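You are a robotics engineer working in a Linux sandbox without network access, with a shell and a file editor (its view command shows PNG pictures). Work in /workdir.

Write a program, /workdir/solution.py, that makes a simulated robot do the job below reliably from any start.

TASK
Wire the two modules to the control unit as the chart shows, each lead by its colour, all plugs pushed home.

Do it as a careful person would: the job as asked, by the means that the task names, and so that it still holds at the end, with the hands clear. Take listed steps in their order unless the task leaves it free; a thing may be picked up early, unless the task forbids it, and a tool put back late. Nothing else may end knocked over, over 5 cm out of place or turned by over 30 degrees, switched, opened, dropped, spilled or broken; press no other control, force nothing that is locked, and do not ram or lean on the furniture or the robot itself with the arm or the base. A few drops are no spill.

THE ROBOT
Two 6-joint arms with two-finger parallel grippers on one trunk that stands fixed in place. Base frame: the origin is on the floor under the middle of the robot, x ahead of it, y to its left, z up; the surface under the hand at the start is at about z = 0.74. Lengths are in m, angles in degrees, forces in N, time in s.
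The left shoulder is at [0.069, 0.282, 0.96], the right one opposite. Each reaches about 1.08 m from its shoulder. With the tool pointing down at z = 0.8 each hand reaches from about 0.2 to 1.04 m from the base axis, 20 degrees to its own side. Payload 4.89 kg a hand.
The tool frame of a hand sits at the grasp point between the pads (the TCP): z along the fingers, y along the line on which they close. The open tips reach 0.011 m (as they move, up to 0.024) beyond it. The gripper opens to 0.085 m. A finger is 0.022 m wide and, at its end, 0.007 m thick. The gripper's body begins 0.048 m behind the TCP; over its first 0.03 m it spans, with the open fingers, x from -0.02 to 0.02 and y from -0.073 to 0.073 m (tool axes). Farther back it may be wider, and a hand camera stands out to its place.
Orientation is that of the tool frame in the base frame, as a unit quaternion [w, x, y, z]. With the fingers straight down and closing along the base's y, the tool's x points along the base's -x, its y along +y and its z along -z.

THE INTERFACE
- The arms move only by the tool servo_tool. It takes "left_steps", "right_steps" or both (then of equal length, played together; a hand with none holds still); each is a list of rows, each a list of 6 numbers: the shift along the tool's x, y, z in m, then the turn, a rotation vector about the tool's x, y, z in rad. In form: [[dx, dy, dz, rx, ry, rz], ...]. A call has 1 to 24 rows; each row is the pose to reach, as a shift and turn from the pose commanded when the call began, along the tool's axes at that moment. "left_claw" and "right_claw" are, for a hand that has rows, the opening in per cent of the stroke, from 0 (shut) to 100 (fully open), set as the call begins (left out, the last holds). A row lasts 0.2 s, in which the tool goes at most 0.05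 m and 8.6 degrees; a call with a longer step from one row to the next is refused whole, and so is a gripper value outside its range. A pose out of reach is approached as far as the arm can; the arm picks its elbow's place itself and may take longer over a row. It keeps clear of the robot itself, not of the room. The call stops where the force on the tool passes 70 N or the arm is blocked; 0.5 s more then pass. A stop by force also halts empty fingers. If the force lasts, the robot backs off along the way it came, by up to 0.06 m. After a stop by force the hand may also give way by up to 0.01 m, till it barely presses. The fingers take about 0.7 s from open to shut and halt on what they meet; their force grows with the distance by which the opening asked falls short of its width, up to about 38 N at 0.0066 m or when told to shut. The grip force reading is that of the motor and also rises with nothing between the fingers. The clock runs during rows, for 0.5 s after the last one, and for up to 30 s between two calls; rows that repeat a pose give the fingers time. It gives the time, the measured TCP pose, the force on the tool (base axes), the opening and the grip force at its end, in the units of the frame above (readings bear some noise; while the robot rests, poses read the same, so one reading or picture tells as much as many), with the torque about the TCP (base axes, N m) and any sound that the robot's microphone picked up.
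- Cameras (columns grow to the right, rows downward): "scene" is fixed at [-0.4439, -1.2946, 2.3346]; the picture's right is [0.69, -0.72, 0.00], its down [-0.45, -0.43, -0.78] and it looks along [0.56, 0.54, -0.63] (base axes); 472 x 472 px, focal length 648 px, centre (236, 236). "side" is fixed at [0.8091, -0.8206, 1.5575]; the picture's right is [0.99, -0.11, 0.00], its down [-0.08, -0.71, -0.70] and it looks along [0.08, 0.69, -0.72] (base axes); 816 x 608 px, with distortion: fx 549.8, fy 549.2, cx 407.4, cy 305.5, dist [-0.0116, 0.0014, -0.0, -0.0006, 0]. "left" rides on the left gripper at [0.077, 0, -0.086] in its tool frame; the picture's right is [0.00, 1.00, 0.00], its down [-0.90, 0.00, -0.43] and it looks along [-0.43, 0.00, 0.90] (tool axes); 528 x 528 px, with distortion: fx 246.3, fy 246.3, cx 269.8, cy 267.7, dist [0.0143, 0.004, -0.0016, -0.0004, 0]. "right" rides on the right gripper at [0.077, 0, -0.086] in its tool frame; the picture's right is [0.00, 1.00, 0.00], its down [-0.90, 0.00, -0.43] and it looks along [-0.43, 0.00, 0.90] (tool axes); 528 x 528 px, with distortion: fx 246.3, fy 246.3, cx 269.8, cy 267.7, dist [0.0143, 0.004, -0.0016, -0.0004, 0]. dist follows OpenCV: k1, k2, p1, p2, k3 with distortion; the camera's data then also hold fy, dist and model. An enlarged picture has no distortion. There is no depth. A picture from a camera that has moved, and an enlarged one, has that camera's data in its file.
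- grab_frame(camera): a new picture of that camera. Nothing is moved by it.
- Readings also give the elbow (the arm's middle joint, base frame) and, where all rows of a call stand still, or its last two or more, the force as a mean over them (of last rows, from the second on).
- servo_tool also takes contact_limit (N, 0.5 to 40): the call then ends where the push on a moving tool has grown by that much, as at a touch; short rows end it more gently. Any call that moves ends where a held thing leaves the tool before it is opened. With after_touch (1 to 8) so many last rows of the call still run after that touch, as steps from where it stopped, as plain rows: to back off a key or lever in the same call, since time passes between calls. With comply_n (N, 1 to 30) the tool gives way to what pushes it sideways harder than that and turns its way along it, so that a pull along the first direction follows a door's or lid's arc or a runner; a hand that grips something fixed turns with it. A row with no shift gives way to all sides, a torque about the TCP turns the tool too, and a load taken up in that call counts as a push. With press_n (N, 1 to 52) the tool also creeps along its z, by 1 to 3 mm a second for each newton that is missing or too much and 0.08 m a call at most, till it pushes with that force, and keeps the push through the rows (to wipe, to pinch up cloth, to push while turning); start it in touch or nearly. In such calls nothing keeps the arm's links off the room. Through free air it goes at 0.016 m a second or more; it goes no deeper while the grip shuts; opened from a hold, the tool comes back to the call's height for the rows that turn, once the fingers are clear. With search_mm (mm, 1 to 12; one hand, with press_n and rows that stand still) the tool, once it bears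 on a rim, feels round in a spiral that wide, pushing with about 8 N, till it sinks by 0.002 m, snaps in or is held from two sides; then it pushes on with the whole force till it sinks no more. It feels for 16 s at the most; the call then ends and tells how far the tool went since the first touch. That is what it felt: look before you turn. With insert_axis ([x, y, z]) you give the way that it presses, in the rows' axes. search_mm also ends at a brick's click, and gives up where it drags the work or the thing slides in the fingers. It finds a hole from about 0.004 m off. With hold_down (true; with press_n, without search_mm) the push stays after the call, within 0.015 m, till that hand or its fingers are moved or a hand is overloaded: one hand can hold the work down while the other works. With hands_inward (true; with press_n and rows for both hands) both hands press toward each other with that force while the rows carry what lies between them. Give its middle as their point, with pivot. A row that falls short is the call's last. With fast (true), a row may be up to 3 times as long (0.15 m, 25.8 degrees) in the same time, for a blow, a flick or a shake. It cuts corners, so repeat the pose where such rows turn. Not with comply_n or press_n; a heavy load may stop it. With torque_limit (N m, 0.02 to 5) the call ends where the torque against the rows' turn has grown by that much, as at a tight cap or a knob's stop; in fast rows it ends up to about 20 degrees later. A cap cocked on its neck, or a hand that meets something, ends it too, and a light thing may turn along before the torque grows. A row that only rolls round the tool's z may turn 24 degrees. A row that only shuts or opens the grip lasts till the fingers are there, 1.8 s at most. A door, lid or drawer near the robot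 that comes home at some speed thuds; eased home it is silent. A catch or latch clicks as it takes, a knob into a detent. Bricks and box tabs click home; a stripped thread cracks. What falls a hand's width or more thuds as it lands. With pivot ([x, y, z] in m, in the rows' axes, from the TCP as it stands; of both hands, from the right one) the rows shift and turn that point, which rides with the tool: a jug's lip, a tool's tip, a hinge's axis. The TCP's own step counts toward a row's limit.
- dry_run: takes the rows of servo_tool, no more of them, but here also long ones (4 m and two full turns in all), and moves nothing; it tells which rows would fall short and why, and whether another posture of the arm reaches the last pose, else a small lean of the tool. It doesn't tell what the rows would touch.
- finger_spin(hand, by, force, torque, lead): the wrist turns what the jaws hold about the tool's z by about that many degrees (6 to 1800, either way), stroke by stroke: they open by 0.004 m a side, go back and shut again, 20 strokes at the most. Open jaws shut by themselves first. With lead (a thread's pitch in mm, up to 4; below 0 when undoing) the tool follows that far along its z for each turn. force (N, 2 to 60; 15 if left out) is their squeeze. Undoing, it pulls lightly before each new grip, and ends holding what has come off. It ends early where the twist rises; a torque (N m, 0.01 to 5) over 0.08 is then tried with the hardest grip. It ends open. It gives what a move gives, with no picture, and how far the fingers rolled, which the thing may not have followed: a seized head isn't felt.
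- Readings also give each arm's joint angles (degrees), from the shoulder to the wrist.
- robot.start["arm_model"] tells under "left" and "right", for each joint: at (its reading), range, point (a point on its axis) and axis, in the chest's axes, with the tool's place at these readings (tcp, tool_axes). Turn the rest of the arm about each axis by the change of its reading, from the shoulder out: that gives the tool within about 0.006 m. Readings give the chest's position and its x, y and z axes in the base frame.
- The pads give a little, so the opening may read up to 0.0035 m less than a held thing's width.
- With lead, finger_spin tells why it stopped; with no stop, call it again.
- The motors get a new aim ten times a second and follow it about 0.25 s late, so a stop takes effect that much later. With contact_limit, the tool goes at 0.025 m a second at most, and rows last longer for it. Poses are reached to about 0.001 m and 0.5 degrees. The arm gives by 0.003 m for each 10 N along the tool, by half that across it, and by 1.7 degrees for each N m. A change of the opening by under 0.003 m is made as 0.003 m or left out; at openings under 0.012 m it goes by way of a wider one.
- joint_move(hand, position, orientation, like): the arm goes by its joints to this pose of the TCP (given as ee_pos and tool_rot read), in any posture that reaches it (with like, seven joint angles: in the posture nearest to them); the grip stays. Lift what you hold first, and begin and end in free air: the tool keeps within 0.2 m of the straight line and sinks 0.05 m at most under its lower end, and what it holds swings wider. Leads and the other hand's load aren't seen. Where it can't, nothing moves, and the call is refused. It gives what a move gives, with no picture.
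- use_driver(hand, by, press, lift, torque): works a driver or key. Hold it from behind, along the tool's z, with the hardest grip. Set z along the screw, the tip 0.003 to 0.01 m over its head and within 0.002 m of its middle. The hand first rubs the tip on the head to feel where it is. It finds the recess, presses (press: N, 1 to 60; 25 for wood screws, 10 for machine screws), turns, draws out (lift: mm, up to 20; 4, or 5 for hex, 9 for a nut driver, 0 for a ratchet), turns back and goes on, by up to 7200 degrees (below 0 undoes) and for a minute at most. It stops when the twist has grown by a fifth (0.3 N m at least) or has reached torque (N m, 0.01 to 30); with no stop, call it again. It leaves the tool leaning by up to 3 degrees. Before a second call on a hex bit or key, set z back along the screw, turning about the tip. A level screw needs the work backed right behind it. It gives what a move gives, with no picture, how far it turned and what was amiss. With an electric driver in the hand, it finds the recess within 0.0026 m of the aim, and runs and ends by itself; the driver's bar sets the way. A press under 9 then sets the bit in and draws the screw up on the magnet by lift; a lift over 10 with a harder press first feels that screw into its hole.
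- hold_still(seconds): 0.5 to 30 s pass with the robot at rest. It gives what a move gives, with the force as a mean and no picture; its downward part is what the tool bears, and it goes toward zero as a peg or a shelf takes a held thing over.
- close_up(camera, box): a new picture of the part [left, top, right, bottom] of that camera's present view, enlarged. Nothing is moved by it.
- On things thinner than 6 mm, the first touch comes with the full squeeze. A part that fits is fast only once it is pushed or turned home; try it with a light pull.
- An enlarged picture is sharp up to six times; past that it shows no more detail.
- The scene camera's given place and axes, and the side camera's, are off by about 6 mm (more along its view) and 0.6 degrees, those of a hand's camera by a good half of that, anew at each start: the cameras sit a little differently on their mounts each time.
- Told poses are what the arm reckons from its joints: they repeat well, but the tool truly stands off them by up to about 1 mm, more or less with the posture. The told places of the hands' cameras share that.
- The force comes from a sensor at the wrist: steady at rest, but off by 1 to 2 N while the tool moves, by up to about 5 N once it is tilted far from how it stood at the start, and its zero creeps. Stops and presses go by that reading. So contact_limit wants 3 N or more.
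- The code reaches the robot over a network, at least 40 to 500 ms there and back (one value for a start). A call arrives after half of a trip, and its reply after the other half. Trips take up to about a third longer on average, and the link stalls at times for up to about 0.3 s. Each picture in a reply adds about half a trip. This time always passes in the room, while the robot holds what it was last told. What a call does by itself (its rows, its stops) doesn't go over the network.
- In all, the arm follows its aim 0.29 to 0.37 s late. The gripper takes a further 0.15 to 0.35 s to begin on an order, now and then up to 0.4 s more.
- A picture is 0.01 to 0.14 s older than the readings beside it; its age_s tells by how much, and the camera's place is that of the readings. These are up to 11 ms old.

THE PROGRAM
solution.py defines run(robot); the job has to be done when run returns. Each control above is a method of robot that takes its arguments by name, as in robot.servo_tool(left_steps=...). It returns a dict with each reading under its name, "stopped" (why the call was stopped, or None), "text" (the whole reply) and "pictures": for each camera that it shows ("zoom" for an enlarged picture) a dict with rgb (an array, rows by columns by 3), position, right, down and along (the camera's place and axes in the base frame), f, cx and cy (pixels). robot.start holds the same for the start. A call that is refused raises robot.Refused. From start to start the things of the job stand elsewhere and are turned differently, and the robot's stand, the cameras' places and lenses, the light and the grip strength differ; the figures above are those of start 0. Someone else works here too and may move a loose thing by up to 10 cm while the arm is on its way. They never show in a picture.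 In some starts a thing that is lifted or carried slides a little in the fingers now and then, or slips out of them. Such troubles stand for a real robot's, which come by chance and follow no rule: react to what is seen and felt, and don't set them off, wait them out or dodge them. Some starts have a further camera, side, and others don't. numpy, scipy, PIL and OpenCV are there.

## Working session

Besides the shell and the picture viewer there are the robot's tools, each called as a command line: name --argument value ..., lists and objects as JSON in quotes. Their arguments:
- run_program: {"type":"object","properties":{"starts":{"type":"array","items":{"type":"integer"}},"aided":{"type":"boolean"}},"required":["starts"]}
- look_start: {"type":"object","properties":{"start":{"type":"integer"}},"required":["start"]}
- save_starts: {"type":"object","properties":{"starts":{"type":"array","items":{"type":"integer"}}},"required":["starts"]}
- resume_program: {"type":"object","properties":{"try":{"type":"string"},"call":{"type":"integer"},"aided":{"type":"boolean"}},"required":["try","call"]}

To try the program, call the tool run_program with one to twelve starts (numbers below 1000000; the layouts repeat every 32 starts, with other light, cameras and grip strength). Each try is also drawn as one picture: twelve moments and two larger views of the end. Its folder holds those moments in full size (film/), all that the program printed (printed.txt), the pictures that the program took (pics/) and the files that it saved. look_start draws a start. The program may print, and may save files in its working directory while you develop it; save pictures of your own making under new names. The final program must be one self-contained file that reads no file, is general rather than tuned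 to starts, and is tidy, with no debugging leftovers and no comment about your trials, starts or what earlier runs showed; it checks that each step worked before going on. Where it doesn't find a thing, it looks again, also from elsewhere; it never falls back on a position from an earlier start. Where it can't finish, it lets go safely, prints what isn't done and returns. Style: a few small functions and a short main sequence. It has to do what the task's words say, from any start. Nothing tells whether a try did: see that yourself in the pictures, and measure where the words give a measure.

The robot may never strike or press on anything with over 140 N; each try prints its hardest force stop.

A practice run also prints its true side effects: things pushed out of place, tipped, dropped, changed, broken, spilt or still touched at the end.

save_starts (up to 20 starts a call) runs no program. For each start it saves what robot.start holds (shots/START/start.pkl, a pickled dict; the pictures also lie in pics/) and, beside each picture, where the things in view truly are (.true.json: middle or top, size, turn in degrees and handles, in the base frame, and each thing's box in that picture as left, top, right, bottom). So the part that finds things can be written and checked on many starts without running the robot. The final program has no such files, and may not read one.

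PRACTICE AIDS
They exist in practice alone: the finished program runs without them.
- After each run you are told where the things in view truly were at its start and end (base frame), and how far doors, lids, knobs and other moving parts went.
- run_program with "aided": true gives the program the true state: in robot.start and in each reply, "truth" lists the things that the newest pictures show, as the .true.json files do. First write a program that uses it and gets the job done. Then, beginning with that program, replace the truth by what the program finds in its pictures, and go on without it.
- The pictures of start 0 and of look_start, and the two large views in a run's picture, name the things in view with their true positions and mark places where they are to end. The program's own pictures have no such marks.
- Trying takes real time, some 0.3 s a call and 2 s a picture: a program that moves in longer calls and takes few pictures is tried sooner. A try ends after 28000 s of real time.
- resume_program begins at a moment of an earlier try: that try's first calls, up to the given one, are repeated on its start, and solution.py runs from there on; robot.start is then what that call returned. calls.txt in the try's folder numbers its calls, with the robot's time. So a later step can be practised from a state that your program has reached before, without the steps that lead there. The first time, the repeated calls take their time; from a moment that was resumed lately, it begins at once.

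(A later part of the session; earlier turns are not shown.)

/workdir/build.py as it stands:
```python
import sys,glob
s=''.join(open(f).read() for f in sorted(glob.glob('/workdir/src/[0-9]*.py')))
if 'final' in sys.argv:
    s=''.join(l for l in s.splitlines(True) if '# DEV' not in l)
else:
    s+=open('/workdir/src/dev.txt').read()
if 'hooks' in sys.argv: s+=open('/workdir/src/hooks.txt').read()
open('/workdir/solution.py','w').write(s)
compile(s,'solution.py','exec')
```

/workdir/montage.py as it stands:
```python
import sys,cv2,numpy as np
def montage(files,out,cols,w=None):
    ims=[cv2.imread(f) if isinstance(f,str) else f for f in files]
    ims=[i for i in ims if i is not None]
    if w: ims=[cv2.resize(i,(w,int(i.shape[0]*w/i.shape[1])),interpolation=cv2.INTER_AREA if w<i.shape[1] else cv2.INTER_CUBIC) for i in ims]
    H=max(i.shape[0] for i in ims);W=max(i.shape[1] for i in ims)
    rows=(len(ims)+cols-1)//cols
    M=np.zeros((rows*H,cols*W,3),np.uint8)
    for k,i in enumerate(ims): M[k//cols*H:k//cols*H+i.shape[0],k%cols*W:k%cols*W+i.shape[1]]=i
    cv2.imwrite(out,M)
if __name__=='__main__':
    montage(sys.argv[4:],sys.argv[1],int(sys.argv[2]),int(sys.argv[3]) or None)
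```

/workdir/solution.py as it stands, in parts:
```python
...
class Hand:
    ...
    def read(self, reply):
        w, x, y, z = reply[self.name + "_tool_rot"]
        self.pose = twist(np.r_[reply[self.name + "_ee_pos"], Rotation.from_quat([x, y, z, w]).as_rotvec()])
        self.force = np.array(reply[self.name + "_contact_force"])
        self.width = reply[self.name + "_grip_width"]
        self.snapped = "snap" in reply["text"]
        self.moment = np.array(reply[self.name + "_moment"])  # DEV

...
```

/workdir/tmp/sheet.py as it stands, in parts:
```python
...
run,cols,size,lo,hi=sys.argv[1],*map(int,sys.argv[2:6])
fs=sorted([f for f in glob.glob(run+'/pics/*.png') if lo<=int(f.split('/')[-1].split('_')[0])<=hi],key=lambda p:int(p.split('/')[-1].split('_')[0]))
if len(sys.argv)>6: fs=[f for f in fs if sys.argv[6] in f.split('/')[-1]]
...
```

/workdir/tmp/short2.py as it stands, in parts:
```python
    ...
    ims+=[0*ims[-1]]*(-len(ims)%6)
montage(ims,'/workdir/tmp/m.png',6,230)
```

```bash
cd /workdir && rm -rf tmp/src_v8 && cp -r src tmp/src_v8 && python3 build.py final && cp solution.py tmp/final_v8.py && wc -l solution.py && grep -nE "DEV|note\(|keep\(|truth|show\(|open\(|pickle" solution.py; awk 'length>120{print FILENAME": "FNR}' solution.py; python3 - <<'E'
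import ast,builtins
src=open('/workdir/solution.py').read(); t=ast.parse(src)
defs=set();uses={}
for n in ast.walk(t):
    if isinstance(n,(ast.FunctionDef,ast.ClassDef)): defs.add(n.name)
    elif isinstance(n,ast.Name):
        (defs.add(n.id) if isinstance(n.ctx,ast.Store) else uses.setdefault(n.id,0))
    elif isinstance(n,ast.Attribute): uses.setdefault(n.attr,0)
    elif isinstance(n,ast.alias): defs.add((n.asname or n.name))
    elif isinstance(n,ast.arg): defs.add(n.arg)
    elif isinstance(n,ast.ExceptHandler) and n.name: defs.add(n.name)
names={n.id for n in ast.walk(t) if isinstance(n,ast.Name) and isinstance(n.ctx,ast.Load)}
print('undefined',[n for n in names if n not in defs and not hasattr(builtins,n)])
print('unused',[d for d in defs if d not in uses and d not in('run','_','__init__','__str__')])
E
diff tmp/final_v7.py solution.py | grep -c '^[<>]'; sed -n '/^def measure_hold/,/^def close_on/p' solution.py
```

```text
1587 solution.py
undefined []
unused []
65
def measure_hold(end):
    """Measures how the plug sits in the fingers; tells whether that is about as expected."""
    hand, expected = end.hand, end.held
    body, trust = (ON_ITS_SIDE, 0.02) if hand.width < NARROW else (BODY, 0.1)  # in a hold that hasn't slipped
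    view = hand.look(expected[:3, 3], 0.026)
    plug, share = fit_plug(view, end.colour, expected, HELD, body, held=True)
    if share < 0.8:
        slips = [(pose((x, 0, z), pitch=pitch), SLIPPED)
                 for x, z, pitch in [(0, 0, 0), *product((-0.004, 0.004), (-0.004, 0.002), (-10, 10))]]
        slips += [(pose(roll=roll), ROLLED) for roll in (-7, 7) if hand.width > WIDE]
        fits = [fit_plug(view, end.colour, expected @ slip, spread, body, held=True) for slip, spread in slips]
        plug, share = best_of((plug, share - 20 * np.linalg.norm(plug[:3, 3] - expected[:3, 3]))
                              for plug, share in [(plug, share + trust)] + fits)
    if share < 0.37:
        raise Retry(f"the {end} isn't seen in the fingers")
    hand.plug = inverse(hand.pose) @ plug
    return np.linalg.norm(untwist(inverse(expected) @ plug) / np.repeat([0.004, 0.08], 3)) < 1


def close_on(end, hand, plug, tool):
```

run_program --starts '[130,131,132,133,134,135,136,137,138,139,140,141]'

```text
start 130: the program ran to its end; ended at 790 s after 398 calls; force stops 0; side effects: none; picture: runs/028_start130/film.png
truly, at the start (base frame, m): red lead middle [0.989, 0.462, 0.744]; red plug middle [0.919, 0.535, 0.748], turned 63.0 degrees; red plug middle [0.888, 0.472, 0.748], turned 63.0 degrees; blue lead middle [0.764, 0.189, 0.744]; blue plug middle [0.76, 0.475, 0.748], turned 2.0 degrees; blue plug middle [0.779, -0.097, 0.748], turned -171.0 degrees; black lead middle [1.034, -0.4, 0.744]; black plug middle [0.97, -0.32, 0.748], turned 59.0 degrees; black plug middle [0.934, -0.38, 0.748], turned 59.0 degrees; blue lead middle [0.664, 0.102, 0.743]; blue plug middle [0.68, 0.388, 0.748], turned -3.0 degrees; blue plug middle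 [0.649, -0.184, 0.748], turned 177.0 degrees; orange lead middle [0.772, 0.012, 0.743]; orange plug middle [0.816, 0.294, 0.748], turned -8.0 degrees; orange plug middle [0.729, -0.27, 0.748], turned 171.0 degrees; second string module middle [0.926, -0.109, 0.786], turned -85.0 degrees
truly, at the end (base frame, m): red lead middle [0.762, 0.229, 0.767]; red plug middle [0.855, 0.15, 0.783], turned -91.0 degrees; red plug middle [0.844, 0.29, 0.783], turned -85.0 degrees; blue lead middle [0.723, 0.131, 0.757]; blue plug middle [0.842, 0.335, 0.783], turned -85.0 degrees; blue plug middle [0.806, -0.052, 0.783], turned -85.0 degrees; black lead middle [0.766, -0.064, 0.772]; black plug middle [0.817, -0.186, 0.783], turned -87.0 degrees; black plug middle [0.855, 0.05, 0.783], turned -89.0 degrees; blue lead middle [0.712, 0.234, 0.759]; blue plug middle [0.839, 0.38, 0.783], turned -86.0 degrees; blue plug middle [0.857, 0.1, 0.783], turned -90.0 degrees; orange lead middle [0.723, 0.049, 0.757]; orange plug middle [0.847, 0.245, 0.783], turned -85.0 degrees; orange plug middle [0.813, -0.142, 0.783], turned -84.0 degrees

start 131: the program ran to its end; ended at 900 s after 407 calls; force stops 0; side effects: none; picture: runs/028_start131/film.png
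truly, at the start (base frame, m): red lead middle [1.036, 0.441, 0.744]; red plug middle [0.935, 0.439, 0.748], turned 111.0 degrees; red plug middle [0.96, 0.374, 0.748], turned 111.0 degrees; blue lead middle [0.805, 0.044, 0.743]; blue plug middle [0.82, 0.33, 0.748], turned -4.0 degrees; blue plug middle [0.78, -0.241, 0.748], turned 175.0 degrees; black lead middle [0.892, -0.452, 0.744]; black plug middle [0.805, -0.4, 0.748], turned 79.0 degrees; black plug middle [0.791, -0.469, 0.748], turned 79.0 degrees; blue lead middle [0.68, -0.077, 0.743]; blue plug middle [0.695, 0.209, 0.748], turned -3.0 degrees; blue plug middle [0.666, -0.363, 0.748], turned 177.0 degrees; orange lead middle [0.758, -0.109, 0.743]; orange plug middle [0.823, 0.167, 0.748], turned -18.0 degrees; orange plug middle [0.715, -0.39, 0.748], turned 168.0 degrees
truly, at the end (base frame, m): red lead middle [0.752, 0.115, 0.767]; red plug middle [0.849, 0.044, 0.783], turned -91.0 degrees; red plug middle [0.833, 0.19, 0.783], turned -91.0 degrees; blue lead middle [0.713, 0.039, 0.757]; blue plug middle [0.836, 0.235, 0.783], turned -91.0 degrees; blue plug middle [0.806, -0.155, 0.783], turned -87.0 degrees; black lead middle [0.759, -0.168, 0.772]; black plug middle [0.812, -0.289, 0.783], turned -90.0 degrees; black plug middle [0.849, -0.057, 0.783], turned -89.0 degrees; blue lead middle [0.709, 0.136, 0.759]; blue plug middle [0.837, 0.28, 0.783], turned -91.0 degrees; blue plug middle [0.851, -0.006, 0.783], turned -90.0 degrees; orange lead middle [0.713, -0.049, 0.761]; orange plug middle [0.832, 0.145, 0.783], turned -91.0 degrees; orange plug middle [0.81, -0.245, 0.783], turned -87.0 degrees

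start 132: the program ran to its end; ended at 757 s after 397 calls; force stops 0; side effects: none; picture: runs/028_start132/film.png
truly, at the start (base frame, m): red lead middle [0.992, 0.337, 0.744]; red plug middle [0.905, 0.389, 0.748], turned 79.0 degrees; red plug middle [0.891, 0.321, 0.748], turned 79.0 degrees; blue lead middle [0.788, 0.056, 0.743]; blue plug middle [0.744, 0.339, 0.748], turned 9.0 degrees; blue plug middle [0.83, -0.228, 0.748], turned -171.0 degrees; black lead middle [0.948, -0.459, 0.744]; black plug middle [0.846, -0.459, 0.748], turned 110.0 degrees; black plug middle [0.87, -0.524, 0.748], turned 110.0 degrees; blue lead middle [0.666, 0.039, 0.743]; blue plug middle [0.648, 0.325, 0.748], turned 4.0 degrees; blue plug middle [0.684, -0.247, 0.748], turned -176.0 degrees; orange lead middle [0.724, -0.16, 0.743]; orange plug middle [0.742, 0.124, 0.748], turned -3.0 degrees; orange plug middle [0.709, -0.444, 0.748], turned 177.0 degrees; second string module middle [0.97, -0.268, 0.786], turned -90.0 degrees
truly, at the end (base frame, m): red lead middle [0.742, 0.055, 0.768]; red plug middle [0.855, -0.006, 0.783], turned -90.0 degrees; red plug middle [0.804, 0.138, 0.783], turned -89.0 degrees; blue lead middle [0.718, -0.019, 0.758]; blue plug middle [0.805, 0.183, 0.783], turned -89.0 degrees; blue plug middle [0.856, -0.2, 0.783], turned -90.0 degrees; black lead middle [0.78, -0.221, 0.77]; black plug middle [0.854, -0.335, 0.783], turned -91.0 degrees; black plug middle [0.855, -0.107, 0.783], turned -88.0 degrees; blue lead middle [0.697, 0.077, 0.76]; blue plug middle [0.805, 0.228, 0.783], turned -89.0 degrees; blue plug middle [0.857, -0.056, 0.783], turned -90.0 degrees; orange lead middle [0.72, -0.104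, 0.759]; orange plug middle [0.805, 0.093, 0.783], turned -89.0 degrees; orange plug middle [0.855, -0.29, 0.783], turned -90.0 degrees

start 133: the program ran to its end; ended at 860 s after 379 calls; force stops 0; side effects: none; picture: runs/028_start133/film.png
truly, at the start (base frame, m): red lead middle [0.963, 0.39, 0.744]; red plug middle [0.868, 0.425, 0.748], turned 90.0 degrees; red plug middle [0.868, 0.355, 0.748], turned 90.0 degrees; blue lead middle [0.764, 0.068, 0.743]; blue plug middle [0.748, 0.354, 0.748], turned 3.0 degrees; blue plug middle [0.778, -0.219, 0.748], turned -177.0 degrees; black lead middle [0.986, -0.423, 0.744]; black plug middle [0.887, -0.398, 0.748], turned 96.0 degrees; black plug middle [0.894, -0.468, 0.748], turned 96.0 degrees; blue lead middle [0.671, -0.051, 0.743]; blue plug middle [0.661, 0.236, 0.748], turned 2.0 degrees; blue plug middle [0.681, -0.337, 0.748], turned -178.0 degrees; orange lead middle [0.737, -0.063, 0.743]; orange plug middle [0.732, 0.222, 0.748], turned 4.0 degrees; orange plug middle [0.73, -0.347, 0.748], turned 177.0 degrees; first string module middle [0.933, 0.21, 0.786], turned -91.0 degrees
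truly, at the end (base frame, m): red lead middle [0.747, 0.112, 0.768]; red plug middle [0.855, 0.05, 0.783], turned -91.0 degrees; red plug middle [0.817, 0.189, 0.783], turned -90.0 degrees; blue lead middle [0.715, 0.05, 0.758]; blue plug middle [0.82, 0.234, 0.783], turned -90.0 degrees; blue plug middle [0.838, -0.136, 0.783], turned -91.0 degrees; black lead middle [0.767, -0.155, 0.77]; black plug middle [0.832, -0.27, 0.783], turned -94.0 degrees; black plug middle [0.855, -0.051, 0.783], turned -89.0 degrees; blue lead middle [0.703, 0.135, 0.76]; blue plug middle [0.821, 0.279, 0.783], turned -91.0 degrees; blue plug middle [0.857, 0.0, 0.783], turned -90.0 degrees; orange lead middle [0.712, -0.043, 0.758]; orange plug middle [0.816, 0.144, 0.783], turned -91.0 degrees; orange plug middle [0.834, -0.226, 0.783], turned -91.0 degrees

start 134: the program ran to its end; ended at 841 s after 401 calls; force stops 0; side effects: none; picture: runs/028_start134/film.png
truly, at the start (base frame, m): red lead middle [0.959, 0.412, 0.744]; red plug middle [0.877, 0.472, 0.748], turned 73.0 degrees; red plug middle [0.857, 0.405, 0.748], turned 73.0 degrees; blue lead middle [0.761, 0.115, 0.743]; blue plug middle [0.717, 0.395, 0.748], turned 8.0 degrees; blue plug middle [0.817, -0.163, 0.748], turned -174.0 degrees; black lead middle [1.004, -0.466, 0.744]; black plug middle [0.943, -0.384, 0.748], turned 56.0 degrees; black plug middle [0.905, -0.442, 0.748], turned 56.0 degrees; blue lead middle [0.747, -0.011, 0.744]; blue plug middle [0.709, 0.273, 0.748], turned 8.0 degrees; blue plug middle [0.787, -0.295, 0.748], turned -172.0 degrees; orange lead middle [0.778, -0.107, 0.744]; orange plug middle [0.823, 0.173, 0.748], turned -14.0 degrees;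 orange plug middle [0.754, -0.391, 0.748], turned 173.0 degrees
truly, at the end (base frame, m): red lead middle [0.753, 0.114, 0.767]; red plug middle [0.855, 0.05, 0.783], turned -90.0 degrees; red plug middle [0.829, 0.188, 0.783], turned -91.0 degrees; blue lead middle [0.726, 0.048, 0.758]; blue plug middle [0.833, 0.233, 0.783], turned -92.0 degrees; blue plug middle [0.856, -0.136, 0.783], turned -94.0 degrees; black lead middle [0.773, -0.157, 0.769]; black plug middle [0.845, -0.27, 0.783], turned -96.0 degrees; black plug middle [0.855, -0.051, 0.783], turned -89.0 degrees; blue lead middle [0.712, 0.13, 0.759]; blue plug middle [0.835, 0.279, 0.783], turned -93.0 degrees; blue plug middle [0.857, 0.0, 0.783], turned -90.0 degrees; orange lead middle [0.722, -0.042, 0.759]; orange plug middle [0.827, 0.144, 0.783], turned -92.0 degrees; orange plug middle [0.848, -0.226, 0.783], turned -94.0 degrees

start 135: the program ran to its end; ended at 902 s after 439 calls; force stops 0; side effects: none; picture: runs/028_start135/film.png
truly, at the start (base frame, m): red lead middle [0.887, 0.407, 0.744]; red plug middle [0.802, 0.462, 0.748], turned 77.0 degrees; red plug middle [0.786, 0.394, 0.748], turned 77.0 degrees; blue lead middle [0.747, -0.075, 0.743]; blue plug middle [0.796, 0.207, 0.748], turned -10.0 degrees; blue plug middle [0.696, -0.357, 0.748], turned 170.0 degrees; black lead middle [0.963, -0.356, 0.744]; black plug middle [0.861, -0.36, 0.748], turned 113.0 degrees; black plug middle [0.888, -0.425, 0.748], turned 113.0 degrees; blue lead middle [0.679, 0.122, 0.744]; blue plug middle [0.657, 0.408, 0.748], turned 4.0 degrees; blue plug middle [0.72, -0.16, 0.748], turned -166.0 degrees; orange lead middle [0.699, 0.039, 0.743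]; orange plug middle [0.734, 0.32, 0.748], turned -7.0 degrees; orange plug middle [0.665, -0.242, 0.748], turned 177.0 degrees; second string module middle [0.97, -0.218, 0.787], turned -90.0 degrees
truly, at the end (base frame, m): red lead middle [0.766, 0.122, 0.763]; red plug middle [0.854, 0.047, 0.783], turned -95.0 degrees; red plug middle [0.854, 0.194, 0.782], turned -88.0 degrees; blue lead middle [0.748, 0.042, 0.76]; blue plug middle [0.856, 0.239, 0.783], turned -90.0 degrees; blue plug middle [0.856, -0.15, 0.783], turned -90.0 degrees; black lead middle [0.779, -0.171, 0.77]; black plug middle [0.854, -0.284, 0.783], turned -93.0 degrees; black plug middle [0.847, -0.054, 0.783], turned -92.0 degrees; blue lead middle [0.719, 0.144, 0.759]; blue plug middle [0.857, 0.284, 0.783], turned -90.0 degrees; blue plug middle [0.852, -0.003, 0.783], turned -94.0 degrees; orange lead middle [0.747, -0.038, 0.758]; orange plug middle [0.855, 0.15, 0.783], turned -90.0 degrees; orange plug middle [0.855, -0.24, 0.783], turned -90.0 degrees
stopped in row 3 (left hand): the held thing left the tool; the commanded pose is now the measured one
the blue plug for A IN slipped out

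start 136: the program ran to its end; ended at 804 s after 381 calls; force stops 0; side effects: none; picture: runs/028_start136/film.png
truly, at the start (base frame, m): red lead middle [0.914, 0.331, 0.744]; red plug middle [0.812, 0.334, 0.748], turned 109.0 degrees; red plug middle [0.835, 0.267, 0.748], turned 109.0 degrees; blue lead middle [0.774, -0.074, 0.743]; blue plug middle [0.764, 0.213, 0.748], turned 2.0 degrees; blue plug middle [0.782, -0.36, 0.748], turned -178.0 degrees; black lead middle [0.897, -0.512, 0.744]; black plug middle [0.802, -0.473, 0.748], turned 88.0 degrees; black plug middle [0.8, -0.543, 0.748], turned 88.0 degrees; blue lead middle [0.662, -0.165, 0.743]; blue plug middle [0.691, 0.12, 0.748], turned -6.0 degrees; blue plug middle [0.633, -0.45, 0.748], turned 174.0 degrees; orange lead middle [0.717, -0.096, 0.743]; orange plug middle [0.727, 0.188, 0.748], turned -2.0 degrees; orange plug middle [0.709, -0.381, 0.748], turned 178.0 degrees
truly, at the end (base frame, m): red lead middle [0.752, 0.019, 0.765]; red plug middle [0.848, -0.043, 0.782], turned -92.0 degrees; red plug middle [0.838, 0.085, 0.783], turned -87.0 degrees; blue lead middle [0.711, 0.014, 0.759]; blue plug middle [0.835, 0.175, 0.783], turned -87.0 degrees; blue plug middle [0.849, -0.094, 0.783], turned -89.0 degrees; black lead middle [0.758, -0.249, 0.77]; black plug middle [0.822, -0.368, 0.783], turned -99.0 degrees; black plug middle [0.846, -0.144, 0.783], turned -89.0 degrees; blue lead middle [0.72, -0.056, 0.762]; blue plug middle [0.837, 0.13, 0.783], turned -87.0 degrees; blue plug middle [0.839, -0.235, 0.783], turned -96.0 degrees; orange lead middle [0.716, -0.131, 0.762]; orange plug middle [0.84, 0.04, 0.783], turned -87.0 degrees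; orange plug middle [0.827, -0.325, 0.784], turned -96.0 degrees

start 137: the program ran to its end; ended at 844 s after 402 calls; force stops 0; side effects: none; picture: runs/028_start137/film.png
truly, at the start (base frame, m): red lead middle [1.018, 0.529, 0.744]; red plug middle [0.917, 0.535, 0.748], turned 106.0 degrees; red plug middle [0.936, 0.468, 0.748], turned 106.0 degrees; blue lead middle [0.743, 0.049, 0.743]; blue plug middle [0.791, 0.332, 0.748], turned -10.0 degrees; blue plug middle [0.694, -0.233, 0.748], turned 170.0 degrees; black lead middle [0.875, -0.378, 0.744]; black plug middle [0.811, -0.299, 0.748], turned 59.0 degrees; black plug middle [0.775, -0.359, 0.748], turned 59.0 degrees; blue lead middle [0.751, 0.249, 0.743]; blue plug middle [0.821, 0.527, 0.748], turned -14.0 degrees; blue plug middle [0.682, -0.028, 0.748], turned 166.0 degrees; orange lead middle [0.758, -0.034, 0.743]; orange plug middle [0.808, 0.246, 0.748], turned -10.0 degrees; orange plug middle [0.71, -0.315, 0.748], turned 170.0 degrees
truly, at the end (base frame, m): red lead middle [0.75, 0.217, 0.765]; red plug middle [0.842, 0.145, 0.783], turned -85.0 degrees; red plug middle [0.831, 0.298, 0.783], turned -90.0 degrees; blue lead middle [0.735, 0.139, 0.761]; blue plug middle [0.833, 0.343, 0.783], turned -90.0 degrees; blue plug middle [0.856, -0.05, 0.783], turned -92.0 degrees; black lead middle [0.779, -0.072, 0.769]; black plug middle [0.854, -0.185, 0.783], turned -92.0 degrees; black plug middle [0.852, 0.045, 0.783], turned -83.0 degrees; blue lead middle [0.71, 0.234, 0.758]; blue plug middle [0.834, 0.388, 0.783], turned -91.0 degrees; blue plug middle [0.849, 0.096, 0.783], turned -84.0 degrees; orange lead middle [0.735, 0.059, 0.758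]; orange plug middle [0.83, 0.253, 0.783], turned -91.0 degrees; orange plug middle [0.855, -0.14, 0.783], turned -90.0 degrees

start 138: the program ran to its end; ended at 891 s after 400 calls; force stops 0; side effects: none; picture: runs/028_start138/film.png
truly, at the start (base frame, m): red lead middle [0.925, 0.386, 0.744]; red plug middle [0.827, 0.414, 0.748], turned 94.0 degrees; red plug middle [0.832, 0.344, 0.748], turned 94.0 degrees; blue lead middle [0.769, -0.01, 0.743]; blue plug middle [0.741, 0.275, 0.748], turned 5.0 degrees; blue plug middle [0.796, -0.295, 0.748], turned -175.0 degrees; black lead middle [0.86, -0.529, 0.744]; black plug middle [0.805, -0.443, 0.748], turned 53.0 degrees; black plug middle [0.762, -0.498, 0.748], turned 53.0 degrees; blue lead middle [0.694, -0.003, 0.743]; blue plug middle [0.683, 0.283, 0.748], turned 2.0 degrees; blue plug middle [0.706, -0.289, 0.748], turned -178.0 degrees; orange lead middle [0.723, -0.129, 0.744]; orange plug middle [0.785, 0.149, 0.748], turned -19.0 degrees; orange plug middle [0.682, -0.411, 0.748], turned 172.0 degrees; first string module middle [0.955, 0.166, 0.786], turned -82.0 degrees
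truly, at the end (base frame, m): red lead middle [0.744, 0.056, 0.765]; red plug middle [0.821, -0.018, 0.783], turned -89.0 degrees; red plug middle [0.844, 0.128, 0.783], turned -81.0 degrees; blue lead middle [0.723, -0.026, 0.757]; blue plug middle [0.84, 0.172, 0.783], turned -82.0 degrees; blue plug middle [0.838, -0.206, 0.783], turned -91.0 degrees; black lead middle [0.753, -0.231, 0.769]; black plug middle [0.834, -0.34, 0.783], turned -94.0 degrees; black plug middle [0.826, -0.119, 0.783], turned -86.0 degrees; blue lead middle [0.694, 0.067, 0.758]; blue plug middle [0.833, 0.217, 0.783], turned -82.0 degrees; blue plug middle [0.825, -0.068, 0.783], turned -87.0 degrees; orange lead middle [0.728, -0.108, 0.763]; orange plug middle [0.85, 0.083, 0.783], turned -82.0 degrees; orange plug middle [0.835, -0.296, 0.783], turned -91.0 degrees

start 139: the program ran to its end; ended at 791 s after 423 calls; force stops 0; side effects: none; picture: runs/028_start139/film.png
truly, at the start (base frame, m): red lead middle [1.035, 0.38, 0.744]; red plug middle [0.946, 0.428, 0.748], turned 82.0 degrees; red plug middle [0.936, 0.359, 0.748], turned 82.0 degrees; blue lead middle [0.812, -0.017, 0.743]; blue plug middle [0.812, 0.27, 0.748], turned 0.0 degrees; blue plug middle [0.81, -0.303, 0.748], turned 180.0 degrees; black lead middle [1.007, -0.409, 0.744]; black plug middle [0.908, -0.383, 0.748], turned 96.0 degrees; black plug middle [0.915, -0.453, 0.748], turned 96.0 degrees; blue lead middle [0.67, 0.041, 0.743]; blue plug middle [0.681, 0.328, 0.748], turned -2.0 degrees; blue plug middle [0.659, -0.245, 0.748], turned 178.0 degrees; orange lead middle [0.76, 0.019, 0.743]; orange plug middle [0.76, 0.304, 0.748], turned 0.0 degrees; orange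 plug middle [0.762, -0.265, 0.748], turned -180.0 degrees
truly, at the end (base frame, m): red lead middle [0.759, 0.118, 0.766]; red plug middle [0.856, 0.05, 0.783], turned -91.0 degrees; red plug middle [0.841, 0.194, 0.783], turned -86.0 degrees; blue lead middle [0.723, 0.043, 0.758]; blue plug middle [0.84, 0.239, 0.783], turned -86.0 degrees; blue plug middle [0.831, -0.149, 0.783], turned -93.0 degrees; black lead middle [0.766, -0.161, 0.772]; black plug middle [0.823, -0.283, 0.783], turned -95.0 degrees; black plug middle [0.855, -0.051, 0.783], turned -88.0 degrees; blue lead middle [0.712, 0.135, 0.758]; blue plug middle [0.838, 0.284, 0.783], turned -86.0 degrees; blue plug middle [0.857, 0.0, 0.783], turned -90.0 degrees; orange lead middle [0.724, -0.042, 0.758]; orange plug middle [0.844, 0.149, 0.783], turned -87.0 degrees; orange plug middle [0.825, -0.239, 0.783], turned -93.0 degrees
stopped in row 5 (right hand): the held thing left the tool; the commanded pose is now the measured one
the blue plug for B IN slipped out

start 140: the program ran to its end; ended at 752 s after 396 calls; force stops 0; side effects: none; picture: runs/028_start140/film.png
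truly, at the start (base frame, m): red lead middle [1.007, 0.431, 0.744]; red plug middle [0.934, 0.502, 0.748], turned 66.0 degrees; red plug middle [0.906, 0.438, 0.748], turned 66.0 degrees; blue lead middle [0.723, -0.043, 0.744]; blue plug middle [0.814, 0.225, 0.748], turned -27.0 degrees; blue plug middle [0.675, -0.323, 0.748], turned 171.0 degrees; black lead middle [0.865, -0.329, 0.744]; black plug middle [0.765, -0.347, 0.748], turned 121.0 degrees; black plug middle [0.801, -0.408, 0.748], turned 121.0 degrees; blue lead middle [0.681, 0.068, 0.743]; blue plug middle [0.676, 0.355, 0.748], turned 3.0 degrees; blue plug middle [0.669, -0.218, 0.748], turned 175.0 degrees; orange lead middle [0.771, 0.06, 0.743]; orange plug middle [0.753, 0.34, 0.748], turned -6.0 degrees; orange plug middle [0.801, -0.221, 0.748], turned -178.0 degrees; second string module middle [0.94, -0.168, 0.786], turned -88.0 degrees
truly, at the end (base frame, m): red lead middle [0.763, 0.163, 0.765]; red plug middle [0.856, 0.1, 0.783], turned -90.0 degrees; red plug middle [0.851, 0.23, 0.783], turned -86.0 degrees; blue lead middle [0.722, 0.084, 0.758]; blue plug middle [0.85, 0.275, 0.783], turned -86.0 degrees; blue plug middle [0.824, -0.105, 0.783], turned -88.0 degrees; black lead middle [0.772, -0.118, 0.773]; black plug middle [0.828, -0.24, 0.783], turned -89.0 degrees; black plug middle [0.855, 0.0, 0.783], turned -89.0 degrees; blue lead middle [0.715, 0.181, 0.759]; blue plug middle [0.847, 0.32, 0.783], turned -87.0 degrees; blue plug middle [0.857, 0.05, 0.783], turned -90.0 degrees; orange lead middle [0.729, -0.005, 0.758]; orange plug middle [0.854, 0.185, 0.783], turned -86.0 degrees; orange plug middle [0.826, -0.195, 0.783], turned -88.0 degrees

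start 141: the program ran to its end; ended at 727 s after 408 calls; force stops 0; side effects: none; picture: runs/028_start141/film.png
truly, at the start (base frame, m): red lead middle [0.984, 0.437, 0.744]; red plug middle [0.885, 0.415, 0.748], turned 123.0 degrees; red plug middle [0.923, 0.356, 0.748], turned 123.0 degrees; blue lead middle [0.821, -0.01, 0.743]; blue plug middle [0.837, 0.276, 0.748], turned -3.0 degrees; blue plug middle [0.803, -0.296, 0.748], turned 177.0 degrees; black lead middle [0.909, -0.426, 0.744]; black plug middle [0.812, -0.396, 0.748], turned 93.0 degrees; black plug middle [0.816, -0.466, 0.748], turned 93.0 degrees; blue lead middle [0.781, 0.091, 0.743]; blue plug middle [0.771, 0.377, 0.748], turned 3.0 degrees; blue plug middle [0.774, -0.196, 0.748], turned 175.0 degrees; orange lead middle [0.709, 0.024, 0.743]; orange plug middle [0.744, 0.307, 0.748], turned -7.0 degrees; orange plug middle [0.677, -0.259, 0.748], turned 173.0 degrees
truly, at the end (base frame, m): red lead middle [0.761, 0.125, 0.765]; red plug middle [0.853, 0.062, 0.783], turned -93.0 degrees; red plug middle [0.852, 0.189, 0.782], turned -87.0 degrees; blue lead middle [0.734, 0.036, 0.762]; blue plug middle [0.853, 0.234, 0.783], turned -88.0 degrees; blue plug middle [0.849, -0.135, 0.783], turned -94.0 degrees; black lead middle [0.769, -0.15, 0.771]; black plug middle [0.837, -0.269, 0.783], turned -96.0 degrees; black plug middle [0.847, -0.038, 0.783], turned -92.0 degrees; blue lead middle [0.715, 0.141, 0.758]; blue plug middle [0.852, 0.279, 0.783], turned -88.0 degrees; blue plug middle [0.852, 0.012, 0.783], turned -93.0 degrees; orange lead middle [0.732, -0.029, 0.763]; orange plug middle [0.854, 0.144, 0.783], turned -88.0 degrees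; orange plug middle [0.84, -0.225, 0.783], turned -94.0 degrees
```

```bash
cd /workdir && cmp solution.py tmp/final_v8.py && echo "solution.py is final v8"; ls runs | grep -c '^028'; ls runs | tail -3; for r in runs/028_*; do echo "$r: $(tr '\n' '|' < $r/printed.txt | cut -c1-220)"; done; ls runs/028_start130 runs/028_start130/film; python3 -c "
import cv2;print(cv2.imread('/workdir/runs/028_start130/film.png').shape)"
```

```text
solution.py is final v8
12
028_start139
028_start140
028_start141
runs/028_start130: 
runs/028_start131: 
runs/028_start132: 
runs/028_start133: 
runs/028_start134: 
runs/028_start135: stopped in row 3 (left hand): the held thing left the tool; the commanded pose is now the measured one|the blue plug for A IN slipped out|
runs/028_start136: 
runs/028_start137: 
runs/028_start138: 
runs/028_start139: stopped in row 5 (right hand): the held thing left the tool; the commanded pose is now the measured one|the blue plug for B IN slipped out|
runs/028_start140: 
runs/028_start141: 
runs/028_start130:
calls.txt
film
film.png
pics
printed.txt
solution.py

runs/028_start130/film:
00_0s.png
01_26s.png
02_66s.png
03_89s.png
04_116s.png
05_147s.png
06_241s.png
07_301s.png
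08_395s.png
09_499s.png
10_701s.png
11_790s.png
(1000, 1280, 3)
```

```bash
cd /workdir && cat > tmp/ends.py <<'E'
# the last hand pictures (final check of each socket) of runs, one row a run
import sys,glob,cv2;sys.path.insert(0,'/workdir')
from montage import montage
ims=[]
for run in sys.argv[1:]:
    fs=sorted(glob.glob(run+'/pics/*.png'),key=lambda p:int(p.split('/')[-1].split('_')[0]))[-10:]
    for k,f in enumerate(fs):
        im=cv2.imread(f); h=im.shape[0]; im=cv2.resize(im[int(.1*h):int(.8*h),int(.15*h):int(.85*h)],(150,150),interpolation=cv2.INTER_AREA)
        if k==0: cv2.putText(im,run.split('start')[1],(3,16),0,0.6,(0,255,255),2)
        ims.append(im)
montage(ims,'/workdir/tmp/m.png',10,150)
E
python3 tmp/ends.py runs/028_*
```

```text
(no output)
```

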